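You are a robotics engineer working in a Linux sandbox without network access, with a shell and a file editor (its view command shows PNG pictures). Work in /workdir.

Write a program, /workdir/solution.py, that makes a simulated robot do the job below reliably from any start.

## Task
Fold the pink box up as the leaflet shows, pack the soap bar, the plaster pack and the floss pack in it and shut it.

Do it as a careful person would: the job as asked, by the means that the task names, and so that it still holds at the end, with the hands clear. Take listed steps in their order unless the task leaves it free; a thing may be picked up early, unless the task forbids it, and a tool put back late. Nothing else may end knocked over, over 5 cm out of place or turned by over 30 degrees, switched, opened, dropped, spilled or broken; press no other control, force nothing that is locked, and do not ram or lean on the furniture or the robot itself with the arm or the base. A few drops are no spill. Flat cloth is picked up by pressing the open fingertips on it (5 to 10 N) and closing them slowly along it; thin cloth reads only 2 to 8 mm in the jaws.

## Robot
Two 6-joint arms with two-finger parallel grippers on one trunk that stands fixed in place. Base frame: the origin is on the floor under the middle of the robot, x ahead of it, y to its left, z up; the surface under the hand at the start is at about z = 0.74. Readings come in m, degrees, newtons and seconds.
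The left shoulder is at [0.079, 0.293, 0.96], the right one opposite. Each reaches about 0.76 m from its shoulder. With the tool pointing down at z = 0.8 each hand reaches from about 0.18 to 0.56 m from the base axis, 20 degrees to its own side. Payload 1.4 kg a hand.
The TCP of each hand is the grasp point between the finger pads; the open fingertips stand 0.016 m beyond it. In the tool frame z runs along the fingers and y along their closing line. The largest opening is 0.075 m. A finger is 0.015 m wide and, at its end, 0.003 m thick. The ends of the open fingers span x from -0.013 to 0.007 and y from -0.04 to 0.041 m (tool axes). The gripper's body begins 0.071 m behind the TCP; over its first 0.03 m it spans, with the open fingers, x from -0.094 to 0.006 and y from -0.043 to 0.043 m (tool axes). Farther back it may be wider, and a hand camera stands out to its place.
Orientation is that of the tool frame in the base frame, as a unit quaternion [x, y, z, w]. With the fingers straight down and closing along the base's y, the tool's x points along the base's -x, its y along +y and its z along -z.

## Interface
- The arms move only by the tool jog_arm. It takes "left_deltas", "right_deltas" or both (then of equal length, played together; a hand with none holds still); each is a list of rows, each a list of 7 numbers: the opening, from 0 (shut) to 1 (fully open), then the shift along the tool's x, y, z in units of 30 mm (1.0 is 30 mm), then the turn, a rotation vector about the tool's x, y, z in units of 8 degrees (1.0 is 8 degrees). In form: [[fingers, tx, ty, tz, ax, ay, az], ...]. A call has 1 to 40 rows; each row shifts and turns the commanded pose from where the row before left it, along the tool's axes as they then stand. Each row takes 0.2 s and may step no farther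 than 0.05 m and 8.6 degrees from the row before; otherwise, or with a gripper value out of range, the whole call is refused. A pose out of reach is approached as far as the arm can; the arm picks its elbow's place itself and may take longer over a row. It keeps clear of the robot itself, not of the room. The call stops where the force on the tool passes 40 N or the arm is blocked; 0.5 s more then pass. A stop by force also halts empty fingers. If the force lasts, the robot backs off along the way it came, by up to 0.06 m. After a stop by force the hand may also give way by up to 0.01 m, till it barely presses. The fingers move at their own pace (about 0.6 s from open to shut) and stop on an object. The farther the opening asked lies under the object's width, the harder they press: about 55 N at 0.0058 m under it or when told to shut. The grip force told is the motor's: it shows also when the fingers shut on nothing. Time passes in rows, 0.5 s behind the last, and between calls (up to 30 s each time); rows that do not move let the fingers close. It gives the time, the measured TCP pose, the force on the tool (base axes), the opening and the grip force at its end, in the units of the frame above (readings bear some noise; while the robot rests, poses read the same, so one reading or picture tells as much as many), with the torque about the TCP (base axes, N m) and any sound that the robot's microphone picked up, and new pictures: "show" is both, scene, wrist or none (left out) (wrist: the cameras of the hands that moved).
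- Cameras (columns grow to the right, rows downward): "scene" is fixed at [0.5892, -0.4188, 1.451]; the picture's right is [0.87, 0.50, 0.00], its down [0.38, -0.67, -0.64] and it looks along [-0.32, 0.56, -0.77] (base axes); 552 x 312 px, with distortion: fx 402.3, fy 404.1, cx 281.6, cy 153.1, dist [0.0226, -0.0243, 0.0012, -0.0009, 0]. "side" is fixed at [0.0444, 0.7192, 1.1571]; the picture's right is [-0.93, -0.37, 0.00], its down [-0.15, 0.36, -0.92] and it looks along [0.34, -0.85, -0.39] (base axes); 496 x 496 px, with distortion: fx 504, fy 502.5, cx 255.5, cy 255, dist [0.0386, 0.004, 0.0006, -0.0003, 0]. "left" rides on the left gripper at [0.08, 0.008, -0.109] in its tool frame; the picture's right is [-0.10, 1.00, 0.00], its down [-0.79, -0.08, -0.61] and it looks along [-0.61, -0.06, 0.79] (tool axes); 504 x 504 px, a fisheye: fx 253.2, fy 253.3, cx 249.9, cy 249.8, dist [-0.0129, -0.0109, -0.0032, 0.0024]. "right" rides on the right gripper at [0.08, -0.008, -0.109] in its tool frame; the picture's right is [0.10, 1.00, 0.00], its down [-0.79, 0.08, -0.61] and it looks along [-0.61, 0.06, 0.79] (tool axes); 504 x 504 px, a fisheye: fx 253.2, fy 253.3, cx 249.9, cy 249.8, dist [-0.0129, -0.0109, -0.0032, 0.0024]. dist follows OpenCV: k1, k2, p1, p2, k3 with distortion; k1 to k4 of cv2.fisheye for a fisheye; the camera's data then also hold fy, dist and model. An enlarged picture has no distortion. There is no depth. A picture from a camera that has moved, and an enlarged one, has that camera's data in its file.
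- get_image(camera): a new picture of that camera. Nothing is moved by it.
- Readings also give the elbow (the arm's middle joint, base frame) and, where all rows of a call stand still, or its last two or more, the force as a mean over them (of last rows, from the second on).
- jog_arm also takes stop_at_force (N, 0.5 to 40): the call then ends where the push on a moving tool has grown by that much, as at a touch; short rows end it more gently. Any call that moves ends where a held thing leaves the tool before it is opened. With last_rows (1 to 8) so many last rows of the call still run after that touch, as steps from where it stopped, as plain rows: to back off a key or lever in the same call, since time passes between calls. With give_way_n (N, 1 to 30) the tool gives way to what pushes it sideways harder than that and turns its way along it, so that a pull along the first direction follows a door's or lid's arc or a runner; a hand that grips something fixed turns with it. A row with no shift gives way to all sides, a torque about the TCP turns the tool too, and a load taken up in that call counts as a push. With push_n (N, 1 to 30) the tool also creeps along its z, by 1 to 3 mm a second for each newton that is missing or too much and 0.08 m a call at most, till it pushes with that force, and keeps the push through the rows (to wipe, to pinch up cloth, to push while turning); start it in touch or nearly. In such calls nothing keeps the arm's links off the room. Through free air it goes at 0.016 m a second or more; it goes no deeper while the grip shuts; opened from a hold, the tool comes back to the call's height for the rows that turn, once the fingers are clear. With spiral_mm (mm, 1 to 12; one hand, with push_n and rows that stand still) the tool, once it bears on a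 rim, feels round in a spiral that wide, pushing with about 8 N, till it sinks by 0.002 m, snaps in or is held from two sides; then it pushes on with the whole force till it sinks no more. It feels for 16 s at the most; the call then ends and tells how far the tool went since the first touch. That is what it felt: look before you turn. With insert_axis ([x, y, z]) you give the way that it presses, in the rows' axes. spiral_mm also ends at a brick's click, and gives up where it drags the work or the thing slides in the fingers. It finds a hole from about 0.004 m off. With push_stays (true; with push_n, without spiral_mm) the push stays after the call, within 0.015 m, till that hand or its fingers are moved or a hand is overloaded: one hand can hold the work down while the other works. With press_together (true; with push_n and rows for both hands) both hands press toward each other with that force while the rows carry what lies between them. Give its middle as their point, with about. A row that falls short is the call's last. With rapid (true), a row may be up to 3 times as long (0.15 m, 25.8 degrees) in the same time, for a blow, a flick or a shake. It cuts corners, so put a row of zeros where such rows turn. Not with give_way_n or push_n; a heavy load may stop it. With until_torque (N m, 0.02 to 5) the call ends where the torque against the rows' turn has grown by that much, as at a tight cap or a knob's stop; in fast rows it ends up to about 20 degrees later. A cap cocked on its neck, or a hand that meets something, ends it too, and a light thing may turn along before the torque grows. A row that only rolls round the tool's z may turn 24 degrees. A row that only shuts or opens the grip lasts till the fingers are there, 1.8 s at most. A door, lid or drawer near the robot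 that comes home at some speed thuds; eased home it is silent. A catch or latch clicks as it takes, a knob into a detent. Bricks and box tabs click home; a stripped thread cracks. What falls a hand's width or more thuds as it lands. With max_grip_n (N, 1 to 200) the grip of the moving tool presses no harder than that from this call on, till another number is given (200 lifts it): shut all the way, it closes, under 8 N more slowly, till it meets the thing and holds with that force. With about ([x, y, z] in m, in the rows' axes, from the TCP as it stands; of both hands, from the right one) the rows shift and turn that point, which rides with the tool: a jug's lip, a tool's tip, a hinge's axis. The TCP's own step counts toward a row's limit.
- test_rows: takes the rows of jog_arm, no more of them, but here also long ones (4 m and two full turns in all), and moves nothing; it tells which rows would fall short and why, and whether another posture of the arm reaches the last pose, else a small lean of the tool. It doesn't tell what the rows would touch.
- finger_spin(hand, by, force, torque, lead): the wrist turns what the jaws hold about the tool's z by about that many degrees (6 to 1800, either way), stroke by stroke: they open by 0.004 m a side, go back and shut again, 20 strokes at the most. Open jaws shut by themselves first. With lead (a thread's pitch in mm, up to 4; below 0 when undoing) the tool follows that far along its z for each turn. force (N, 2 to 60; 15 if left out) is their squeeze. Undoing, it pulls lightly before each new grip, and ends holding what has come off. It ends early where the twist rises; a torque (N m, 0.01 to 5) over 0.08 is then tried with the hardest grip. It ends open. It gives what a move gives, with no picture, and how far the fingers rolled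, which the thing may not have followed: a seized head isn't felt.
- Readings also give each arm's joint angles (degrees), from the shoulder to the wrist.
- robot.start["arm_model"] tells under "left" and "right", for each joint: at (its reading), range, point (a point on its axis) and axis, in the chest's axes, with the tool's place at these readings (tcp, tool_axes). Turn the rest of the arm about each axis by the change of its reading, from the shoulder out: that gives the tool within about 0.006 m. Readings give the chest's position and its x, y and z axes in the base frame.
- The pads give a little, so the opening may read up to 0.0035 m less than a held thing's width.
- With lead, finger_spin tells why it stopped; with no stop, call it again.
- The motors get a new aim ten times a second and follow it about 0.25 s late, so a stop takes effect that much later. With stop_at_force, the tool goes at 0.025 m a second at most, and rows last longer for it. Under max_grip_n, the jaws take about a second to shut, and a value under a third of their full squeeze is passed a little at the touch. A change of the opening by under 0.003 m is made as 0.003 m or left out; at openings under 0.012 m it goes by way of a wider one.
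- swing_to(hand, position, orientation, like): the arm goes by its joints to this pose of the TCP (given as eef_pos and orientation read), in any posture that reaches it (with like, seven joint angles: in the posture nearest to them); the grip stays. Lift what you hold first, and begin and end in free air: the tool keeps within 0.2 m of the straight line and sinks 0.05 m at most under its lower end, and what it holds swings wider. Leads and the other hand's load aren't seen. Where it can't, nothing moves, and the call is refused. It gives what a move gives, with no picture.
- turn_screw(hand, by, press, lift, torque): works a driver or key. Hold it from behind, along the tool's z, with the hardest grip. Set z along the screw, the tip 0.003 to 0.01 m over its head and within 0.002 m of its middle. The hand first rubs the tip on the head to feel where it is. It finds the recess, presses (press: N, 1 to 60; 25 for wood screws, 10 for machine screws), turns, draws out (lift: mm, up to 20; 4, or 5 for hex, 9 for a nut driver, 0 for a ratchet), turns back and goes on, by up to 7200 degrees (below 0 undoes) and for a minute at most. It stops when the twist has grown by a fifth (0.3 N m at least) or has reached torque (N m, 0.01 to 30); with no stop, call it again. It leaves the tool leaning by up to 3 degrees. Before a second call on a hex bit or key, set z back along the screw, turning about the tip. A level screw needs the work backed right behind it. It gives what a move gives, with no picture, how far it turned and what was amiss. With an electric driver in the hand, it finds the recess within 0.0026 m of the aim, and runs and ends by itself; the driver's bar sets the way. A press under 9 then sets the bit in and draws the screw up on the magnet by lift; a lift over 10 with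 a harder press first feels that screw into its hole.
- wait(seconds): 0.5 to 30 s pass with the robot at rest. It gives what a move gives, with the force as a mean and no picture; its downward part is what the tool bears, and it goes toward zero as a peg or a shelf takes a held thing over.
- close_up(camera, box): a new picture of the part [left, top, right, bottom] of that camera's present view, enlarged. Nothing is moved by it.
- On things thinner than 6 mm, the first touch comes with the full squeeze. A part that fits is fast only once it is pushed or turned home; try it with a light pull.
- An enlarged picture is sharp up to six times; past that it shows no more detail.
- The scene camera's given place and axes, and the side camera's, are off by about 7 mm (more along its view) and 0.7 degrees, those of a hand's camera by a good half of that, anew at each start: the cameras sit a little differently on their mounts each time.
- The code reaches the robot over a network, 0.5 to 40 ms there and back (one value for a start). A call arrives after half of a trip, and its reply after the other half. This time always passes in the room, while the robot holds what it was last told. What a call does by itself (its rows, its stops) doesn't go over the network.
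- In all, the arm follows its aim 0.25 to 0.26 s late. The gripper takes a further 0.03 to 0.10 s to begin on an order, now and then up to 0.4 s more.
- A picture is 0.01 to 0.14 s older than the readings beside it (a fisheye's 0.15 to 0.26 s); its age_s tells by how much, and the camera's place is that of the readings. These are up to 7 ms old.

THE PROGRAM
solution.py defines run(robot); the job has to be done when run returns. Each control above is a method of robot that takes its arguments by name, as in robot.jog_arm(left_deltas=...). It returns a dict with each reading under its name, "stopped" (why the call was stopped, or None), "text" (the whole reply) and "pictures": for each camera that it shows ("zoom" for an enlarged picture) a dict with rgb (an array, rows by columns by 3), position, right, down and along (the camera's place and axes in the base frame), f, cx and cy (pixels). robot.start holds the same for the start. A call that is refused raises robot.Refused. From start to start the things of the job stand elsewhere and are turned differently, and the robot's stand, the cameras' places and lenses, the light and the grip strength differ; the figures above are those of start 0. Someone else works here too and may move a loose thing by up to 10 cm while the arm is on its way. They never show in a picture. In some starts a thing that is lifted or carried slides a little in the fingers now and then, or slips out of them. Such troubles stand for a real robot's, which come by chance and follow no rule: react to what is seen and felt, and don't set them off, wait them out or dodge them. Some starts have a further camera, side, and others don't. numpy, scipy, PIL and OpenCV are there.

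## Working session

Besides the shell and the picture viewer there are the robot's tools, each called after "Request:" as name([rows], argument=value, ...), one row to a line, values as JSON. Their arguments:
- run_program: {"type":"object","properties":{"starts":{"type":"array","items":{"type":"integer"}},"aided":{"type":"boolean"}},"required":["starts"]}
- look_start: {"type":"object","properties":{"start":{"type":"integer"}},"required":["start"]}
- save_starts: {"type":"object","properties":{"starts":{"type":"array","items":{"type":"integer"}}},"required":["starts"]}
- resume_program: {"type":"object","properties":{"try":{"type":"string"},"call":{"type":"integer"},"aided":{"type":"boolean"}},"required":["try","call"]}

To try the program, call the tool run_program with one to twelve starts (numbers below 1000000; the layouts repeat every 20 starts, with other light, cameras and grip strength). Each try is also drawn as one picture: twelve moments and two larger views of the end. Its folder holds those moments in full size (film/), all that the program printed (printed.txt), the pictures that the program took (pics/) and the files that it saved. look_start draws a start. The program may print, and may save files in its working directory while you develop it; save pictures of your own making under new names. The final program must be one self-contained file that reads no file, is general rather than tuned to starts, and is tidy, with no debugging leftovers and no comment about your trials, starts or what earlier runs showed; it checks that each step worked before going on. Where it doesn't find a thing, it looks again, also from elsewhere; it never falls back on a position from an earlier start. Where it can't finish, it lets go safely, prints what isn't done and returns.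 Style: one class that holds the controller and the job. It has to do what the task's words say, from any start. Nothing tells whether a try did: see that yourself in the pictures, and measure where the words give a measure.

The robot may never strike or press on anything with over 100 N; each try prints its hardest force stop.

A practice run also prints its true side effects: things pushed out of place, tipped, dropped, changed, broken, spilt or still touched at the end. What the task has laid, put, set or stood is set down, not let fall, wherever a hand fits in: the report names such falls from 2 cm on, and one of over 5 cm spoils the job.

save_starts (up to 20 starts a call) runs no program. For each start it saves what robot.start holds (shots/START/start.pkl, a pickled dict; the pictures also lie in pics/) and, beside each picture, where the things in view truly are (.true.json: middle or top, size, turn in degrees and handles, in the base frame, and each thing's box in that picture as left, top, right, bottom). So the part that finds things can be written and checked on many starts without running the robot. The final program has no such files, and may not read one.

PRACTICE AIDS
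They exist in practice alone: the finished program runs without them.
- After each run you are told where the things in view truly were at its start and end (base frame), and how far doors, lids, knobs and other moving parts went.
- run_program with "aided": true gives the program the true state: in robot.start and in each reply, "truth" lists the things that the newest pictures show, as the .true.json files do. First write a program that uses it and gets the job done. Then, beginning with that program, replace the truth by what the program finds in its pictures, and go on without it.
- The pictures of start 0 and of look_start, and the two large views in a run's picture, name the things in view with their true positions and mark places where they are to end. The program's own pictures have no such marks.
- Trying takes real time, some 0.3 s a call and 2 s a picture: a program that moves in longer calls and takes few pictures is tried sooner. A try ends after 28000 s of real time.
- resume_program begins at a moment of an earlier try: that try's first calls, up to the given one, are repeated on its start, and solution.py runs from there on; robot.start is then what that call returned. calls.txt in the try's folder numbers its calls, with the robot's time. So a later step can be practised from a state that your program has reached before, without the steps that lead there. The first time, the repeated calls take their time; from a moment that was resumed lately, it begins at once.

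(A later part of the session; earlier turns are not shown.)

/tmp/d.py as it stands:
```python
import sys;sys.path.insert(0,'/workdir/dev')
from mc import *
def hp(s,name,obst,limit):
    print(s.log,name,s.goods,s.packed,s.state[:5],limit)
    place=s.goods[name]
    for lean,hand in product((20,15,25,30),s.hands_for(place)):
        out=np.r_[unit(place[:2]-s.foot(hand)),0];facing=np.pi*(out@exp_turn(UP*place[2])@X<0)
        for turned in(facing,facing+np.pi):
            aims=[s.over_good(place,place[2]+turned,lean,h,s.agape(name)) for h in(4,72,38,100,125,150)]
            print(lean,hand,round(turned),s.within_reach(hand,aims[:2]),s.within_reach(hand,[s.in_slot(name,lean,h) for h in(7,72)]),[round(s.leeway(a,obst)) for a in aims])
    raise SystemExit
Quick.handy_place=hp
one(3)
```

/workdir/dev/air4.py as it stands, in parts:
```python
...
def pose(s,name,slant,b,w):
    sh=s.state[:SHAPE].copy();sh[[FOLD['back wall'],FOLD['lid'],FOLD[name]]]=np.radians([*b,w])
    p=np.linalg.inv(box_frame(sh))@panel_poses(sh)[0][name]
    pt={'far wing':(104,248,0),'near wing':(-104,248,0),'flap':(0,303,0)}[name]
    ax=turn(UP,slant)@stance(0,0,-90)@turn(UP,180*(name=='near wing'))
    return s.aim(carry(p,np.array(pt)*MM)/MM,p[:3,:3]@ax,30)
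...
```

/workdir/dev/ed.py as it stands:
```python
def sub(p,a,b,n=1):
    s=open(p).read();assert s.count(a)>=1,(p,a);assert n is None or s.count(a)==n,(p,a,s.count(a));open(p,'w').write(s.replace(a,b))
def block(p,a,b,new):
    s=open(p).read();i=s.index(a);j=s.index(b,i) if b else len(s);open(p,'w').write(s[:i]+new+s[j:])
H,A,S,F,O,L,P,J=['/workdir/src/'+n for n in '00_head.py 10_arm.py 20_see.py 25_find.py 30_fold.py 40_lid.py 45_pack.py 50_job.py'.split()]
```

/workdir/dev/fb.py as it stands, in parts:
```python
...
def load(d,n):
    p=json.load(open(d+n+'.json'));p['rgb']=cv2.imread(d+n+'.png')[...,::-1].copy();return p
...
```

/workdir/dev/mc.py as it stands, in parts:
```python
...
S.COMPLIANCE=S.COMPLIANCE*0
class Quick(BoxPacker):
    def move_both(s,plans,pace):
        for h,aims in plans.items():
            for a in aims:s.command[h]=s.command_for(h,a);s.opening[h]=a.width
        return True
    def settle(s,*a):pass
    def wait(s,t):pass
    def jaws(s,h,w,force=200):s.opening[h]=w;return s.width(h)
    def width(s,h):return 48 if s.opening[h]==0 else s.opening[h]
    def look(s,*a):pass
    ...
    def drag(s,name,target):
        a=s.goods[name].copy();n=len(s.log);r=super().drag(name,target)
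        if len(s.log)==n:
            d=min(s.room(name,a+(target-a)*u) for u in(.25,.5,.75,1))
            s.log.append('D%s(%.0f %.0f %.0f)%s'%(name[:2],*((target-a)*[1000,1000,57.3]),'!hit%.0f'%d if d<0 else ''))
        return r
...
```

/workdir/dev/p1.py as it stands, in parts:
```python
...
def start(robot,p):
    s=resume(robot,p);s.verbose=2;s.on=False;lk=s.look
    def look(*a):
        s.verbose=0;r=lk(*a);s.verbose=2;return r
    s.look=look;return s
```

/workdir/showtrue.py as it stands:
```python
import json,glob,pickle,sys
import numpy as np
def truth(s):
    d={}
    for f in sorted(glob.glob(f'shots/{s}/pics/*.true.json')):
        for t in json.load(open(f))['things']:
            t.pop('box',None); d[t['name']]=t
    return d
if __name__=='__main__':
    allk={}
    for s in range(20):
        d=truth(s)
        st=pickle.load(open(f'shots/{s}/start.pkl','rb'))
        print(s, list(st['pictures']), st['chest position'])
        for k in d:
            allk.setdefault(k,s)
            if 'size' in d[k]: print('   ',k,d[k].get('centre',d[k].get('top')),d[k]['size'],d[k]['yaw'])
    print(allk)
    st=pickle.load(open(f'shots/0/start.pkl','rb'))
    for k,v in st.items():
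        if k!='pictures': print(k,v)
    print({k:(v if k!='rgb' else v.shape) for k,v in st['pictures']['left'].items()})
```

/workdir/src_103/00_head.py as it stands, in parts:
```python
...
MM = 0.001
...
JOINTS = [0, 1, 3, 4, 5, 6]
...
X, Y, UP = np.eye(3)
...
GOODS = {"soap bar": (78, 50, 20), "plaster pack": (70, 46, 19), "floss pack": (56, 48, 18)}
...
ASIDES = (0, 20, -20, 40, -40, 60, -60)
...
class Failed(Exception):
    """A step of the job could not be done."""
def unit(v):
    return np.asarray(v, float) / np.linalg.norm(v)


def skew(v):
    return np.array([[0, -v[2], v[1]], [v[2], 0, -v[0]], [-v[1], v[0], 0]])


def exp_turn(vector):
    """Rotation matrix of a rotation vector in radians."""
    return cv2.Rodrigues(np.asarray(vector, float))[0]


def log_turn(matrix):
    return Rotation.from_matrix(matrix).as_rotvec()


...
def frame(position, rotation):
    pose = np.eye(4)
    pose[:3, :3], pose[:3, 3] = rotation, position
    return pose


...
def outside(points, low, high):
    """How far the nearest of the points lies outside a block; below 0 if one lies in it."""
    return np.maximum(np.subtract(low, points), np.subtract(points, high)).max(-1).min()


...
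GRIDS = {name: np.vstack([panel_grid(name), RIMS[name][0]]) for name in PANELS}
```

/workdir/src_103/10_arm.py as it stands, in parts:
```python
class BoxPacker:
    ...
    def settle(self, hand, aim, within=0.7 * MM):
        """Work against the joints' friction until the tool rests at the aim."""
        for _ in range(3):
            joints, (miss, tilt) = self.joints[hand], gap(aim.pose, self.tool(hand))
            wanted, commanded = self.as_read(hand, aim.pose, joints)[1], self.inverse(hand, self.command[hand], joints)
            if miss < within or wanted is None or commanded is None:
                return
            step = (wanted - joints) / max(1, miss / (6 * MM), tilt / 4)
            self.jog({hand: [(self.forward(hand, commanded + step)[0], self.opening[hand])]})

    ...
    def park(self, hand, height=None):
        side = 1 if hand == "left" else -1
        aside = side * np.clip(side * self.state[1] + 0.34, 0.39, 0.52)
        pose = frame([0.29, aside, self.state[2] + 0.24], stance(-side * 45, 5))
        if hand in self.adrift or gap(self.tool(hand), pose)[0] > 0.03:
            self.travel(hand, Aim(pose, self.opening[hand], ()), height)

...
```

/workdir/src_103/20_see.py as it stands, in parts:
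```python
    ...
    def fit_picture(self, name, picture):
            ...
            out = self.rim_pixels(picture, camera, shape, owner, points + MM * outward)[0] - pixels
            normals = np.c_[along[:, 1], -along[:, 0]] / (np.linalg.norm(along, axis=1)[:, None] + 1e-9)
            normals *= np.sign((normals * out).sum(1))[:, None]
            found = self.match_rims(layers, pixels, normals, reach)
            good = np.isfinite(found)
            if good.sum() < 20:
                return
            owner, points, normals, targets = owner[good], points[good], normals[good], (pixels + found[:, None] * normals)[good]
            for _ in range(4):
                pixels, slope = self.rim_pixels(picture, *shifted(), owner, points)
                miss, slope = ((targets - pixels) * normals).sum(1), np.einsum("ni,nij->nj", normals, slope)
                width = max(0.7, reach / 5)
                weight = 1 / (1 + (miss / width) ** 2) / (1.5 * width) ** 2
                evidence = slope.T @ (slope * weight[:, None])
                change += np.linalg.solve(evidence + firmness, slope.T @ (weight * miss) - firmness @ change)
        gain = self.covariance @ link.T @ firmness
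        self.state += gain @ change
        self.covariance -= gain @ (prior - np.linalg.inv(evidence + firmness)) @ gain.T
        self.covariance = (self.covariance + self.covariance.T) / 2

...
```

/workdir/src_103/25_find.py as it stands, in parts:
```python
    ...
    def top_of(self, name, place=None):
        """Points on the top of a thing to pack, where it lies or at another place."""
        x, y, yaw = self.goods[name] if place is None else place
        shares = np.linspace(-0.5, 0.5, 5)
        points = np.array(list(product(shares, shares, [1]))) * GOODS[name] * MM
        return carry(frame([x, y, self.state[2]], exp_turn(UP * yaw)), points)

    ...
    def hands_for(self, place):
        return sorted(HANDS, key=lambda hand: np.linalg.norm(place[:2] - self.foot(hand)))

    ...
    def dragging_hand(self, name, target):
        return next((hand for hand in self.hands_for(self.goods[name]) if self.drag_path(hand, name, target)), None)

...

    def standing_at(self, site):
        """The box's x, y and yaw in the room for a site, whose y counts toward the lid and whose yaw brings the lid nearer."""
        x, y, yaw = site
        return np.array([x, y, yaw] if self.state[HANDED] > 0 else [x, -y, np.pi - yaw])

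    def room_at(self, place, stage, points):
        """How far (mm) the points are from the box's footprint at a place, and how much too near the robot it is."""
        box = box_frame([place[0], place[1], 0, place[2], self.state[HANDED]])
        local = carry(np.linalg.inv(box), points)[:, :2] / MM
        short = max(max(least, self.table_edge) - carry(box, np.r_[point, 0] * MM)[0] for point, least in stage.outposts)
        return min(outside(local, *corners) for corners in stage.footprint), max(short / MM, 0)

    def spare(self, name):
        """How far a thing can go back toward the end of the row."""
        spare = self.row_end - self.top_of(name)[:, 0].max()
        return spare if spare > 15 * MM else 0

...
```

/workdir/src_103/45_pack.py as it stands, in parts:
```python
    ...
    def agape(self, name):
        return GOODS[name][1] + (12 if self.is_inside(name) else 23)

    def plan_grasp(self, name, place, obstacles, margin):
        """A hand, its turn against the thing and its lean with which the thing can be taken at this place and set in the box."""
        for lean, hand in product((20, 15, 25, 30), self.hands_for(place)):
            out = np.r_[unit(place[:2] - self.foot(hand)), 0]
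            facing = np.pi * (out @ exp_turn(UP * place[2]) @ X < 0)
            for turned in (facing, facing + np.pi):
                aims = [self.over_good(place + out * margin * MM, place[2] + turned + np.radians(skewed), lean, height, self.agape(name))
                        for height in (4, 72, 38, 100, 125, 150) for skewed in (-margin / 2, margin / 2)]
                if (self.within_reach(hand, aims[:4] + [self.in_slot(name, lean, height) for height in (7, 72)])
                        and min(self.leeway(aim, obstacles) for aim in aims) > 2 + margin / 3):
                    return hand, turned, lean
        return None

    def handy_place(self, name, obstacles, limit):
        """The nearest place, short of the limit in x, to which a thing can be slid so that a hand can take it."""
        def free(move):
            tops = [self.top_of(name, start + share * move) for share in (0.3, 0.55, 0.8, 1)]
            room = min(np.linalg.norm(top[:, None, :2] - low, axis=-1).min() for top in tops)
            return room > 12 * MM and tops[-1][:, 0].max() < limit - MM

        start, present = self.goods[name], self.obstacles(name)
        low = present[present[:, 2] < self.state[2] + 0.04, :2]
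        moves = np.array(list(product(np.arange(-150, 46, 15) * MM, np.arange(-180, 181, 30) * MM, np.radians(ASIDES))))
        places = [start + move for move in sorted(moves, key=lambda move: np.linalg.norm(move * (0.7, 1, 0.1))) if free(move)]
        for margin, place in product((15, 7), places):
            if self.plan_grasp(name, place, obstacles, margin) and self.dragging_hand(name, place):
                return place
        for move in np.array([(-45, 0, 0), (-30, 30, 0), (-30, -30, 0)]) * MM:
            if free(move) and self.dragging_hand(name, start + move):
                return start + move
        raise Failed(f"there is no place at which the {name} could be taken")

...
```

```bash
cd /workdir; export OMP_NUM_THREADS=1; NOV=1 LIM=200 python3 -m cProfile -s cumtime dev/mc.py 13 2>&1 | cut -c1-150 | head -40; grep -n "GRIDS =" -B3 -A3 src/*.py | head -20
```

```text
13 ok 113s S(375 -30 0) S(395 -30 0) S(410 -50 13) Dfl(-45 -30 -20) Dso(-105 0 -40) Dpl(-15 30 -20)
         58448104 function calls (58405841 primitive calls) in 113.354 seconds

   Ordered by: cumulative time

   ncalls  tottime  percall  cumtime  percall filename:lineno(function)
    396/1    0.005    0.000  113.453  113.453 {built-in method builtins.exec}
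        1    0.000    0.000  113.453  113.453 mc.py:1(<module>)
        1    0.000    0.000  112.729  112.729 mc.py:59(one)
        1    0.001    0.001  104.826  104.826 clean_18237.py:1804(bring_within_reach)
        3    0.030    0.010   95.831   31.944 clean_18237.py:1785(handy_place)
      229    0.371    0.002   70.636    0.308 clean_18237.py:1772(plan_grasp)
     4979    0.046    0.000   63.275    0.013 clean_18237.py:519(as_read)
     4685    0.095    0.000   62.426    0.013 clean_18237.py:540(reach)
     3994    0.008    0.000   60.658    0.015 {built-in method builtins.all}
     3955    0.032    0.000   60.634    0.015 clean_18237.py:725(within_reach)
     8445    0.027    0.000   60.594    0.007 clean_18237.py:726(<genexpr>)
     7493    3.024    0.000   57.777    0.008 clean_18237.py:465(inverse)
127503/120282    0.154    0.000   31.158    0.000 {built-in method builtins.min}
   115784    8.675    0.000   29.919    0.000 clean_18237.py:453(forward)
     3822    0.147    0.000   28.763    0.008 clean_18237.py:1787(free)
    19110   10.285    0.001   26.790    0.001 clean_18237.py:1789(<genexpr>)
   891307    7.479    0.000   21.281    0.000 _linalg.py:2623(norm)
   100847    4.645    0.000   16.597    0.000 clean_18237.py:159(log_turn)
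   908459   14.882    0.000   14.882    0.000 {method 'reduce' of 'numpy.ufunc' objects}
   999266    0.996    0.000    9.351    0.000 clean_18237.py:154(exp_turn)
   151264    2.555    0.000    8.743    0.000 numeric.py:1556(cross)
   999266    8.140    0.000    8.140    0.000 {Rodrigues}
   871247    1.987    0.000    7.650    0.000 clean_18237.py:146(unit)
       12    0.001    0.000    6.731    0.561 clean_18237.py:1117(drag_path)
      100    0.001    0.000    6.715    0.067 clean_18237.py:1132(<genexpr>)
       80    0.010    0.000    6.715    0.084 clean_18237.py:1123(step)
    43272    0.044    0.000    6.459    0.000 clean_18237.py:1769(agape)
    43296    0.104    0.000    6.421    0.000 clean_18237.py:1766(is_inside)
    43333    0.414    0.000    6.191    0.000 clean_18237.py:1761(in_box)
        3    0.000    0.000    6.037    2.012 mc.py:47(drag)
        3    0.001    0.000    6.023    2.008 clean_18237.py:1140(drag)
  1001701    2.031    0.000    5.768    0.000 clean_18237.py:167(frame)
   453792    1.535    0.000    5.579    0.000 numeric.py:1482(moveaxis)
     2710    0.052    0.000    5.129    0.002 clean_18237.py:497(true_tool)
src/00_head.py-420-
src/00_head.py-421-
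src/00_head.py-422-RIMS = {name: rim_samples(name) for name in PANELS}
src/00_head.py:423:GRIDS = {name: np.vstack([panel_grid(name), RIMS[name][0]]) for name in PANELS}
src/00_head.py-424-
src/00_head.py-425-
```

```bash
cd /workdir; which gcc cc clang g++ tcc 2>/dev/null; python3 -c "import numba" 2>&1 | tail -1; python3 - <<'E'
import pickle,numpy as np
np.set_printoptions(precision=4,suppress=True)
st=pickle.load(open('shots/3/start.pkl','rb'))
for h in('left','right'):
    m=st['arm_model'][h];print({k:np.array(v) for k,v in m.items()} if h=='left' else np.array(m['axis']))
E
```

```text
ModuleNotFoundError: No module named 'numba'
{'at': array([16.94, 23.32,  0.  , 82.76, 73.82, 90.21, 16.99]), 'range': array([[-148.,  173.],
       [ -88.,  118.],
       [   0.,    0.],
       [   2.,  175.],
       [ -88.,   88.],
       [   2.,  178.],
       [-118.,  118.]]), 'point': array([[ 0.06  ,  0.3   , -0.0409],
       [ 0.0791,  0.2941,  0.    ],
       [ 0.0791,  0.2941,  0.    ],
       [ 0.1791,  0.2637,  0.2424],
       [ 0.4202,  0.1903,  0.2323],
       [ 0.4581,  0.1787,  0.1583],
       [ 0.4204,  0.1903,  0.123 ]]), 'axis': array([[ 0.    ,  0.    , -1.    ],
       [ 0.2914,  0.9566,  0.    ],
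       [ 0.    ,  0.    ,  0.    ],
       [ 0.2914,  0.9566,  0.    ],
       [ 0.2914,  0.9566,  0.    ],
       [ 0.9566, -0.2914,  0.0019],
       [-0.0029, -0.003 ,  1.    ]]), 'slides': array([False, False, False, False, False, False, False]), 'tcp': array([ 0.3768,  0.1907, -0.0082]), 'tool_axes': array([[-1.    , -0.0008, -0.0029],
       [-0.0008,  1.    ,  0.003 ],
       [ 0.0029,  0.003 , -1.    ]])}
[[ 0.      0.      1.    ]
 [-0.3661  0.9306  0.    ]
 [ 0.      0.      0.    ]
 [-0.3661  0.9306  0.    ]
 [-0.3661  0.9306  0.    ]
 [-0.9305 -0.3661  0.0066]
 [-0.0077  0.0014 -1.    ]]
```

```bash
cd /workdir; python3 - <<'E'
exec(open('dev/ed.py').read())
sub('dev/mc.py',"class Quick(BoxPacker):\n","""I3=np.eye(3)
S.log_turn=lambda m:cv2.Rodrigues(np.ascontiguousarray(m))[0][:,0]
def cross(a,b):return a[:,[1,2,0]]*b[:,[2,0,1]]-a[:,[2,0,1]]*b[:,[1,2,0]]
class Quick(BoxPacker):
    def forward(s,hand,q):
        c=s.__dict__.get('_k'+hand)
        if c is None:
            m=s.model[hand];A=np.array([unit(m['axis'][j]) for j in JOINTS]);K=np.array([skew(a) for a in A])
            c=s.__dict__['_k'+hand]=np.array(m['point'])[JOINTS],A,K,K@K,np.radians(m['at'])[JOINTS],frame(m['tcp'],np.array(m['tool_axes']).T)
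        P,A,K,K2,at,tool=c;d=np.asarray(q)-at;T=np.zeros((7,4,4));T[0]=s.chest;T[1:,3,3]=1
        R=I3+np.sin(d)[:,None,None]*K+(1-np.cos(d))[:,None,None]*K2;T[1:,:3,:3]=R;T[1:,:3,3]=P-(R@P[...,None])[...,0]
        for i in range(6):T[i+1]=T[i]@T[i+1]
        return T[6]@tool,(T[:6,:3,:3]@P[...,None])[...,0]+T[:6,:3,3],(T[:6,:3,:3]@A[...,None])[...,0]
    def inverse(s,hand,pose,seed):
        q=np.array(seed);last=9
        for i in range(25):
            now,pt,ax=s.forward(hand,q);miss=np.concatenate([pose[:3,3]-now[:3,3],S.log_turn(pose[:3,:3]@now[:3,:3].T)]);e=np.abs(miss).max()
            if e<2e-4:return q
            if i>9 and e>.01:return None
            J=np.vstack([cross(ax,now[:3,3]-pt).T,ax.T]);st=np.linalg.solve(J.T@J+1e-5*np.eye(6),J.T@miss);q=q+st*min(1,.5/np.abs(st).max())
    def true_tool(s,hand,q,about=None):return s.forward(hand,q)[0]
    def as_read(s,hand,pose,seed):return pose,s.inverse(hand,pose,seed)
    def travelled(s,hand,q):s.joints[hand]=q
""")
E
sed -n '/^def panel_grid/,/^RIMS/p' src/00_head.py; python3 -c "
import final_103 as S;print(sum(len(v) for k,v in S.GRIDS.items()),len(S.ROBOT_PLATE))"; export OMP_NUM_THREADS=1; NOV=1 LIM=200 python3 -m cProfile -s cumtime dev/mc.py 13 2>&1 | cut -c1-150 | head -24
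```

```text
def panel_grid(name):
    corners = outline(name)
    spans = [np.linspace(low, high, 2 + round((high - low) / 0.012)) for low, high in zip(corners.min(0), corners.max(0))]
    grid = np.array(list(product(*spans, [0.0])))
    return grid[on_panel(name, grid, 0.1 * MM)]


RIMS = {name: rim_samples(name) for name in PANELS}
2375 366
13 ok 59s S(375 -30 0) S(395 -30 0) S(410 -50 13) Dfl(-45 -30 -20) Dso(-105 0 -40) Dpl(-15 30 -20)
         13787990 function calls (13746702 primitive calls) in 59.615 seconds

   Ordered by: cumulative time

   ncalls  tottime  percall  cumtime  percall filename:lineno(function)
    396/1    0.006    0.000   59.655   59.655 {built-in method builtins.exec}
        1    0.000    0.000   59.655   59.655 mc.py:1(<module>)
        1    0.000    0.000   58.986   58.986 mc.py:81(one)
        1    0.001    0.001   56.261   56.261 clean_18280.py:1804(bring_within_reach)
        3    0.027    0.009   54.356   18.119 clean_18280.py:1785(handy_place)
72644/65423    0.131    0.000   32.935    0.001 {built-in method builtins.min}
     3822    0.145    0.000   30.037    0.008 clean_18280.py:1787(free)
    19110   10.645    0.001   28.028    0.001 clean_18280.py:1789(<genexpr>)
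      229    0.410    0.002   25.441    0.111 clean_18280.py:1772(plan_grasp)
   196347    5.692    0.000   18.319    0.000 _linalg.py:2623(norm)
   391088   14.832    0.000   14.832    0.000 {method 'reduce' of 'numpy.ufunc' objects}
    43272    0.042    0.000    7.530    0.000 clean_18280.py:1769(agape)
    43296    0.120    0.000    7.493    0.000 clean_18280.py:1766(is_inside)
     4685    0.073    0.000    7.412    0.002 clean_18280.py:540(reach)
     3955    0.022    0.000    7.315    0.002 clean_18280.py:725(within_reach)
     3994    0.005    0.000    7.293    0.002 {built-in method builtins.all}
     8445    0.020    0.000    7.288    0.001 clean_18280.py:726(<genexpr>)
    43333    0.471    0.000    7.218    0.000 clean_18280.py:1761(in_box)
```

```bash
cd /workdir; python3 - <<'E'
exec(open('dev/ed.py').read())
sub(F,'''    def standing_at(self, site):
''','''    def is_free(self, name, way, obstacles):
        """Whether a thing can be slid through these places without coming close to the obstacles, or closer than it is."""
        low, half = obstacles[obstacles[:, 2] < self.state[2] + 0.04, :2], np.array(GOODS[name][:2]) / 2
        places = np.vstack([np.linspace(a, b, 5) for a, b in zip([self.goods[name], *way], way)])
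        rooms = [outside((low - (x, y)) @ exp_turn(UP * yaw)[:2, :2] / MM, -half, half) for x, y, yaw in places]
        return min(rooms) > min(9, rooms[0] - 2)

    def way_back(self, name, distance):
        """Where to slide a thing that is to go that far back: straight there, or first aside if its way is barred; None if no hand can."""
        obstacles = self.obstacles(name)
        for aside in sorted(range(-150, 151, 15), key=abs):
            way = [self.goods[name] + aside * MM * Y + back * X for back in (0, distance)][aside == 0:]
            if self.is_free(name, way, obstacles) and self.dragging_hand(name, way[0]):
                return way[0]
        return None

    def standing_at(self, site):
''')
sub(F,'''            for _ in range(3):
                room = self.room_at(best, stage, self.top_of(good))[0]
                if room < 8 and self.spare(good):
                    self.park(self.drag(good, self.goods[good] + min(self.spare(good), (25 - room) * MM) * X))
''','''            for _ in range(4):
                room = self.room_at(best, stage, self.top_of(good))[0]
                if room < 8 and self.spare(good):
                    target = self.way_back(good, min(self.spare(good), (25 - room) * MM))
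                    if target is None:
                        raise Failed("no way back")
                    self.park(self.drag(good, target))
''')
block(P,'        def free(move):','        raise Failed(f"there is no place at which','''        def free(place):
            return self.top_of(name, place)[:, 0].max() < limit - MM and self.is_free(name, [place], present)

        start, present = self.goods[name], self.obstacles(name)
        if not self.dragging_hand(name, start):
            raise Failed("untouchable")
        moves = np.array(list(product(np.arange(-150, 46, 15) * MM, np.arange(-180, 181, 30) * MM, np.radians(ASIDES))))
        places = list(filter(free, start + sorted(moves, key=lambda move: np.linalg.norm(move * (0.7, 1, 0.1)))))
        for margin, place in product((15, 7), places):
            if self.plan_grasp(name, place, obstacles, margin) and self.dragging_hand(name, place):
                return place
        for place in start + np.array([(-45, 0, 0), (-30, 30, 0), (-30, -30, 0)]) * MM:
            if free(place) and self.dragging_hand(name, place):
                return place
''')
sub(P,'''        for lean, hand in product((20, 15, 25, 30), self.hands_for(place)):
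''','''        width = self.agape(name)
        for lean, hand in product((20, 15, 25, 30), self.hands_for(place)):
''')
sub(P,"lean, height, self.agape(name))\n                        for height","lean, height, width)\n                        for height")
E
export OMP_NUM_THREADS=1; (NOV=1 LIM=200 python3 dev/mc.py 0 20 > /tmp/new.txt 2>&1 & SRC=src_103 NOV=1 LIM=200 python3 dev/mc.py 0 20 > /tmp/old.txt 2>&1; wait); paste -d'\n' /tmp/old.txt /tmp/new.txt | cut -c1-200
```

```text
0 ok 2s Dso(17 0 0) S(355 -30 4) S(340 -35 3)
0 ok 2s Dso(17 0 0) S(355 -30 4) S(340 -35 3)
1 ok 2s Dfl(60 0 0) S(355 45 176) S(340 65 176)
1 ok 2s Dfl(60 0 0) S(355 45 176) S(340 65 176)
2 ok 2s Dfl(16 0 0) S(365 -30 0) S(345 -50 4)
2 ok 2s Dfl(16 0 0) S(365 -30 0) S(345 -50 4)
3 ok 3s Dpl(19 0 0) Dfl(65 0 0) S(350 -30 2) S(340 -50 3)
3 ok 3s Dpl(19 0 0) Dfl(65 0 0) S(350 -30 2) S(340 -50 3)
4 ok 59s S(375 -30 0) S(395 -30 0) S(410 -50 13) Dpl(-120 60 20) Dfl(-90 -30 -20) Dso(-75 30 20)
4 ok 24s S(375 -30 0) S(395 -30 0) S(410 -50 13) Dpl(-120 60 20) Dfl(-90 -30 -20) Dso(-75 30 20)
5 ok 2s S(365 -30 0) S(360 -50 6)
5 ok 2s S(365 -30 0) S(360 -50 6)
6 ok 2s Dfl(46 0 0) S(355 -45 6) S(340 -50 2)
6 ok 2s Dfl(46 0 0) S(355 -45 6) S(340 -50 2)
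7 ok 2s Dfl(36 0 0) S(350 0 4) S(340 -30 2)
7 ok 2s Dfl(36 0 0) S(350 0 4) S(340 -30 2)
8 ok 26s Dfl(56 0 0) S(365 -30 0) S(360 -50 6) Dpl(-45 0 20) Dso(-45 0 0)
8 ok 8s Dfl(56 0 0) S(365 -30 0) S(360 -50 6) Dpl(-45 0 20) Dso(-45 0 0)
9 ok 38s S(365 -30 0) S(360 -50 6) Dfl(-60 0 -20) Dpl(-45 0 20) Dso(-30 0 20)
9 ok 10s S(365 -30 0) S(360 -50 6) Dfl(-60 0 -20) Dpl(-45 0 20) Dso(-30 0 20)
10 ok 26s S(360 -50 6) Dpl(-30 0 0) Dso(-45 0 0)
10 ok 5s S(360 -50 6) Dpl(-30 0 0) Dso(-45 0 0)
11 ok 41s S(375 -30 0) S(395 -30 0) S(410 -50 13) Dpl(-75 -30 -40) Dso(-60 0 20)
11 ok 15s S(375 -30 0) S(395 -30 0) S(410 -50 13) Dpl(-75 -30 -40) Dso(-60 0 20)
12 ok 2s S(355 -30 4) Dpl(24 0 0) S(340 -50 2)
12 ok 2s S(355 -30 4) Dpl(24 0 0) S(340 -50 2)
13 ok 54s S(375 -30 0) S(395 -30 0) S(410 -50 13) Dfl(-45 -30 -20) Dso(-105 0 -40) Dpl(-15 30 -20)
13 ok 18s S(375 -30 0) S(395 -30 0) S(410 -50 13) Dfl(-45 -30 -20) Dso(-105 60 20) Dpl(-15 30 -20)
14 ok 2s S(355 -30 0) S(340 -65 4)
14 ok 2s S(355 -30 0) S(340 -65 4)
15 ok 40s S(375 -30 0) S(395 -30 0) S(410 -50 13) Dpl(-45 0 0) Dso(-90 0 20) Dfl(-30 0 0)
15 ok 10s S(375 -30 0) S(395 -30 0) S(410 -50 13) Dpl(-45 0 0) Dso(-90 0 20) Dfl(-30 0 0)
16 ok 22s Dfl(33 0 0) S(360 -50 6) Dpl(-30 0 0) Dso(-45 0 0)
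16 ok 5s Dfl(33 0 0) S(360 -50 6) Dpl(-30 0 0) Dso(-45 0 0)
17 ok 2s Dfl(21 0 0) S(365 -15 4) S(350 -50 5)
17 ok 2s Dfl(21 0 0) S(365 -15 4) S(350 -50 5)
18 ok 13s S(365 -30 0) S(360 -50 6) Dpl(-30 0 20)
18 ok 4s S(365 -30 0) S(360 -50 6) Dpl(-30 -30 0)
19 ok 2s S(355 -45 6)
19 ok 2s S(355 -45 6)
```

```bash
cd /workdir && cmp solution.py final_103.py && echo same; ls; wc -l src/*.py; diff -rq src src_103; cat mc.sh; cat dev/mc.py
```

```text
same
cal1.pkl
cal1.py
cal2.py
dev
fallback_081.py
final_090.py
final_098.py
final_103.py
geo0.py
handfit.py
l2.sh
last.sh
lg.sh
lgx.sh
mc.sh
mk.sh
mk20.sh
mock.py
mont.py
near.sh
pics
rect.py
runs
shots
showtrue.py
solution.py
src
src_049
src_051
src_055
src_058
src_064
src_067
src_068
src_077
src_078
src_080
src_084
src_085
src_087
src_088
src_089
src_090
src_098
src_103
src_old
start0
tips.py
tips2.py
tri.py
   425 src/00_head.py
   312 src/10_arm.py
   201 src/20_see.py
   286 src/25_find.py
   355 src/30_fold.py
   191 src/40_lid.py
   148 src/45_pack.py
    59 src/50_job.py
  1977 total
Files src/25_find.py and src_103/25_find.py differ
Files src/45_pack.py and src_103/45_pack.py differ
#!/bin/bash
# mc.sh FIRST MID LAST
cd /workdir; export OMP_NUM_THREADS=1; python3 dev/mc.py $1 $2 > /tmp/mc1.txt 2>&1 & python3 dev/mc.py $2 $3 > /tmp/mc2.txt 2>&1; wait
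cat /tmp/mc1.txt /tmp/mc2.txt > /tmp/mc.txt; echo runs $(wc -l < /tmp/mc.txt) moved $(grep -c MOVED /tmp/mc.txt) fail $(grep -c FAIL /tmp/mc.txt) warn $(grep -c '!' /tmp/mc.txt)
grep -E 'FAIL|!|Error' /tmp/mc.txt | sed "s/'//g" | cut -c1-${C:-230} | head -${N:-40}
"""mc.py FIRST LAST : a thing is moved at its first sighting; planning only."""
import sys,pickle,time,traceback,importlib,os
import numpy as np
sys.path.insert(0,'/workdir')
open('/tmp/clean_%d.py'%os.getpid(),'w').write(''.join(open('/workdir/%s/'%os.environ.get('SRC','src')+f).read() for f in sorted(os.listdir('/workdir/'+os.environ.get('SRC','src'))) if f.endswith('.py')))
sys.path.insert(0,'/tmp');S=importlib.import_module('clean_%d'%os.getpid());globals().update({k:v for k,v in vars(S).items() if not k.startswith('__')})
from showtrue import truth
S.COMPLIANCE=S.COMPLIANCE*0
I3=np.eye(3)
S.log_turn=lambda m:cv2.Rodrigues(np.ascontiguousarray(m))[0][:,0]
def cross(a,b):return a[:,[1,2,0]]*b[:,[2,0,1]]-a[:,[2,0,1]]*b[:,[1,2,0]]
class Quick(BoxPacker):
    def forward(s,hand,q):
        c=s.__dict__.get('_k'+hand)
        if c is None:
            m=s.model[hand];A=np.array([unit(m['axis'][j]) for j in JOINTS]);K=np.array([skew(a) for a in A])
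            c=s.__dict__['_k'+hand]=np.array(m['point'])[JOINTS],A,K,K@K,np.radians(m['at'])[JOINTS],frame(m['tcp'],np.array(m['tool_axes']).T)
        P,A,K,K2,at,tool=c;d=np.asarray(q)-at;T=np.zeros((7,4,4));T[0]=s.chest;T[1:,3,3]=1
        R=I3+np.sin(d)[:,None,None]*K+(1-np.cos(d))[:,None,None]*K2;T[1:,:3,:3]=R;T[1:,:3,3]=P-(R@P[...,None])[...,0]
        for i in range(6):T[i+1]=T[i]@T[i+1]
        return T[6]@tool,(T[:6,:3,:3]@P[...,None])[...,0]+T[:6,:3,3],(T[:6,:3,:3]@A[...,None])[...,0]
    def inverse(s,hand,pose,seed):
        q=np.array(seed);last=9
        for i in range(25):
            now,pt,ax=s.forward(hand,q);miss=np.concatenate([pose[:3,3]-now[:3,3],S.log_turn(pose[:3,:3]@now[:3,:3].T)]);e=np.abs(miss).max()
            if e<2e-4:return q
            if i>9 and e>.01:return None
            J=np.vstack([cross(ax,now[:3,3]-pt).T,ax.T]);st=np.linalg.solve(J.T@J+1e-5*np.eye(6),J.T@miss);q=q+st*min(1,.5/np.abs(st).max())
    def true_tool(s,hand,q,about=None):return s.forward(hand,q)[0]
    def as_read(s,hand,pose,seed):return pose,s.inverse(hand,pose,seed)
    def travelled(s,hand,q):s.joints[hand]=q
    def move_both(s,plans,pace):
        for h,aims in plans.items():
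            for a in aims:s.command[h]=s.command_for(h,a);s.opening[h]=a.width
        return True
    def settle(s,*a):pass
    def wait(s,t):pass
    def jaws(s,h,w,force=200):s.opening[h]=w;return s.width(h)
    def width(s,h):return 48 if s.opening[h]==0 else s.opening[h]
    def look(s,*a):pass
    def find_box(s,*a):return 0
    def grip_wall(s,hand,point,axes,force=25,width=36):
        s.travel(hand,s.aim(point-40*axes[:,2],axes,width));s.move(hand,[s.aim(point,axes,width)])
        d=min(s.leeway(s.aim(point,axes,width),s.top_of(g)) for g in s.goods)
        if d<0:s.log.append('!grip%.0f'%d)
    def fold_side(s,side):
        s.check('far side' if side>0 else 'near side',side);s.state[FOLD[SIDE[side]+' side']]=np.radians(79)
    def check(s,tag,side=0):
        if side==0:
            st=STAGES[tag];r=min(s.room_at(s.state[[0,1,3]],st,s.top_of(g))[0] for g in s.goods)
            if r<2:s.log.append('!%s room %.0f'%(tag,r))
    def make_room(s,name,side):
        super().make_room(name,side);s.check(name)
        c=s.room_at(s.state[[0,1,3]],STAGES[name],np.full((1,3),9.))[1]
        if c>12:s.log.append('!short%.0f'%c)
    def low(s,name):
        p=s.obstacles(name);return p[p[:,2]<s.state[2]+.045,:2]
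    def room(s,name,place):
        x,y,yaw=place;loc=(s.low(name)-[x,y])@exp_turn(UP*yaw)[:2,:2]
        return (np.abs(loc)/MM-np.array(GOODS[name][:2])/2).max(1).min()
    def sight(s,hand,name,sure=False):
        if name==s.victim and not sure:
            s.victim=None
            for _ in range(300):
                r,a=s.rng.uniform(.045,.1),s.rng.uniform(0,2*np.pi);p=s.goods[name]+[r*np.cos(a),r*np.sin(a),0]
                if s.top_of(name,p)[:,0].max()<s.row_end+.004 and abs(p[1])<.33 and s.room(name,p)>6 and abs((carry(np.linalg.inv(box_frame(s.state)),[*p[:2],.74]))[0])>.1:
                    s.log.append('MOVED %s %s to %s'%(name[:2],np.round((p-s.goods[name])[:2]*1000).astype(int).tolist(),np.round(p[:2]*1000).astype(int).tolist()));s.goods[name]=p;return False
        return True
    def drag(s,name,target):
        a=s.goods[name].copy();n=len(s.log);r=super().drag(name,target)
        if len(s.log)==n:
            d=min(s.room(name,a+(target-a)*u) for u in(.25,.5,.75,1))
            s.log.append('D%s(%.0f %.0f %.0f)%s'%(name[:2],*((target-a)*[1000,1000,57.3]),'!hit%.0f'%d if d<0 else ''))
        return r
    def shift_box(s,side,place):
        a=s.state[[0,1,3]].copy();ch=place-a;ch[2]=wrapped(ch[2]);d=99
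        for u in np.linspace(0,1,7):
            s.state[[0,1,3]]=a+u*ch;d=min([d]+[s.room(g,s.goods[g]) for g in s.goods])
        s.state[[0,1,3]]=a;s.log.append('S(%.0f %.0f %.0f)%s'%(*(place*[1000,1000,57.3]),'!sweep%.0f'%d if d<0 else ''))
        return super().shift_box(side,place)
def one(seed,victim=True):
    n=seed%20;rng=np.random.default_rng(seed)
    class R:start=pickle.load(open(f'/workdir/shots/{n}/start.pkl','rb'))
    T=truth(n);s=Quick(R);s.rng=rng;s.log=[];s.victim=list(GOODS)[seed//20%3] if victim else None;b=T['pink box']
    s.state,s.covariance=first_belief((*b['centre'][:2],np.radians(b['yaw'])))
    s.goods={g:np.r_[T[g]['centre'][:2],np.radians(T[g]['yaw'])] for g in GOODS};s.row_end=max(s.top_of(g)[:,0].max() for g in GOODS)
    s.table_edge=round((T['soap bar']['centre'][0]-.35)*20)/20
    def setf(d):
        for k,v in d.items():s.state[FOLD[k]]=np.radians(v)
    t=time.time();res='ok'
    import signal
    def alarm(*a):raise Failed('SLOW')
    signal.signal(signal.SIGALRM,alarm);signal.alarm(int(os.environ.get('LIM',20)))
    try:
        for h in HANDS:s.park(h)
        s.fold_sides();s.make_room('front',1);setf({k:92 for k in CREASES if k.endswith('ear')});s.make_room('front',1)
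        setf({'far side':89,'near side':89,'front wall':90,'wall top':81,'inner wall':98})
        s.make_room('lid',1);s.bring_within_reach()
        setf({'back wall':39,'lid':4,'far wing':92,'near wing':92,'flap':62});s.pack()
    except Failed as e:res='FAIL %s %s'%(e,[x.name for x in traceback.extract_tb(e.__traceback__)][1:4])
    signal.alarm(0)
    print(seed,res,'%.0fs'%(time.time()-t),*s.log,flush=True);return s
if __name__=='__main__':
    a=sys.argv[1:]
    for seed in (range(int(a[0]),int(a[1])) if len(a)==2 else map(int,a[0].split(','))):one(seed,'NOV' not in os.environ)
```

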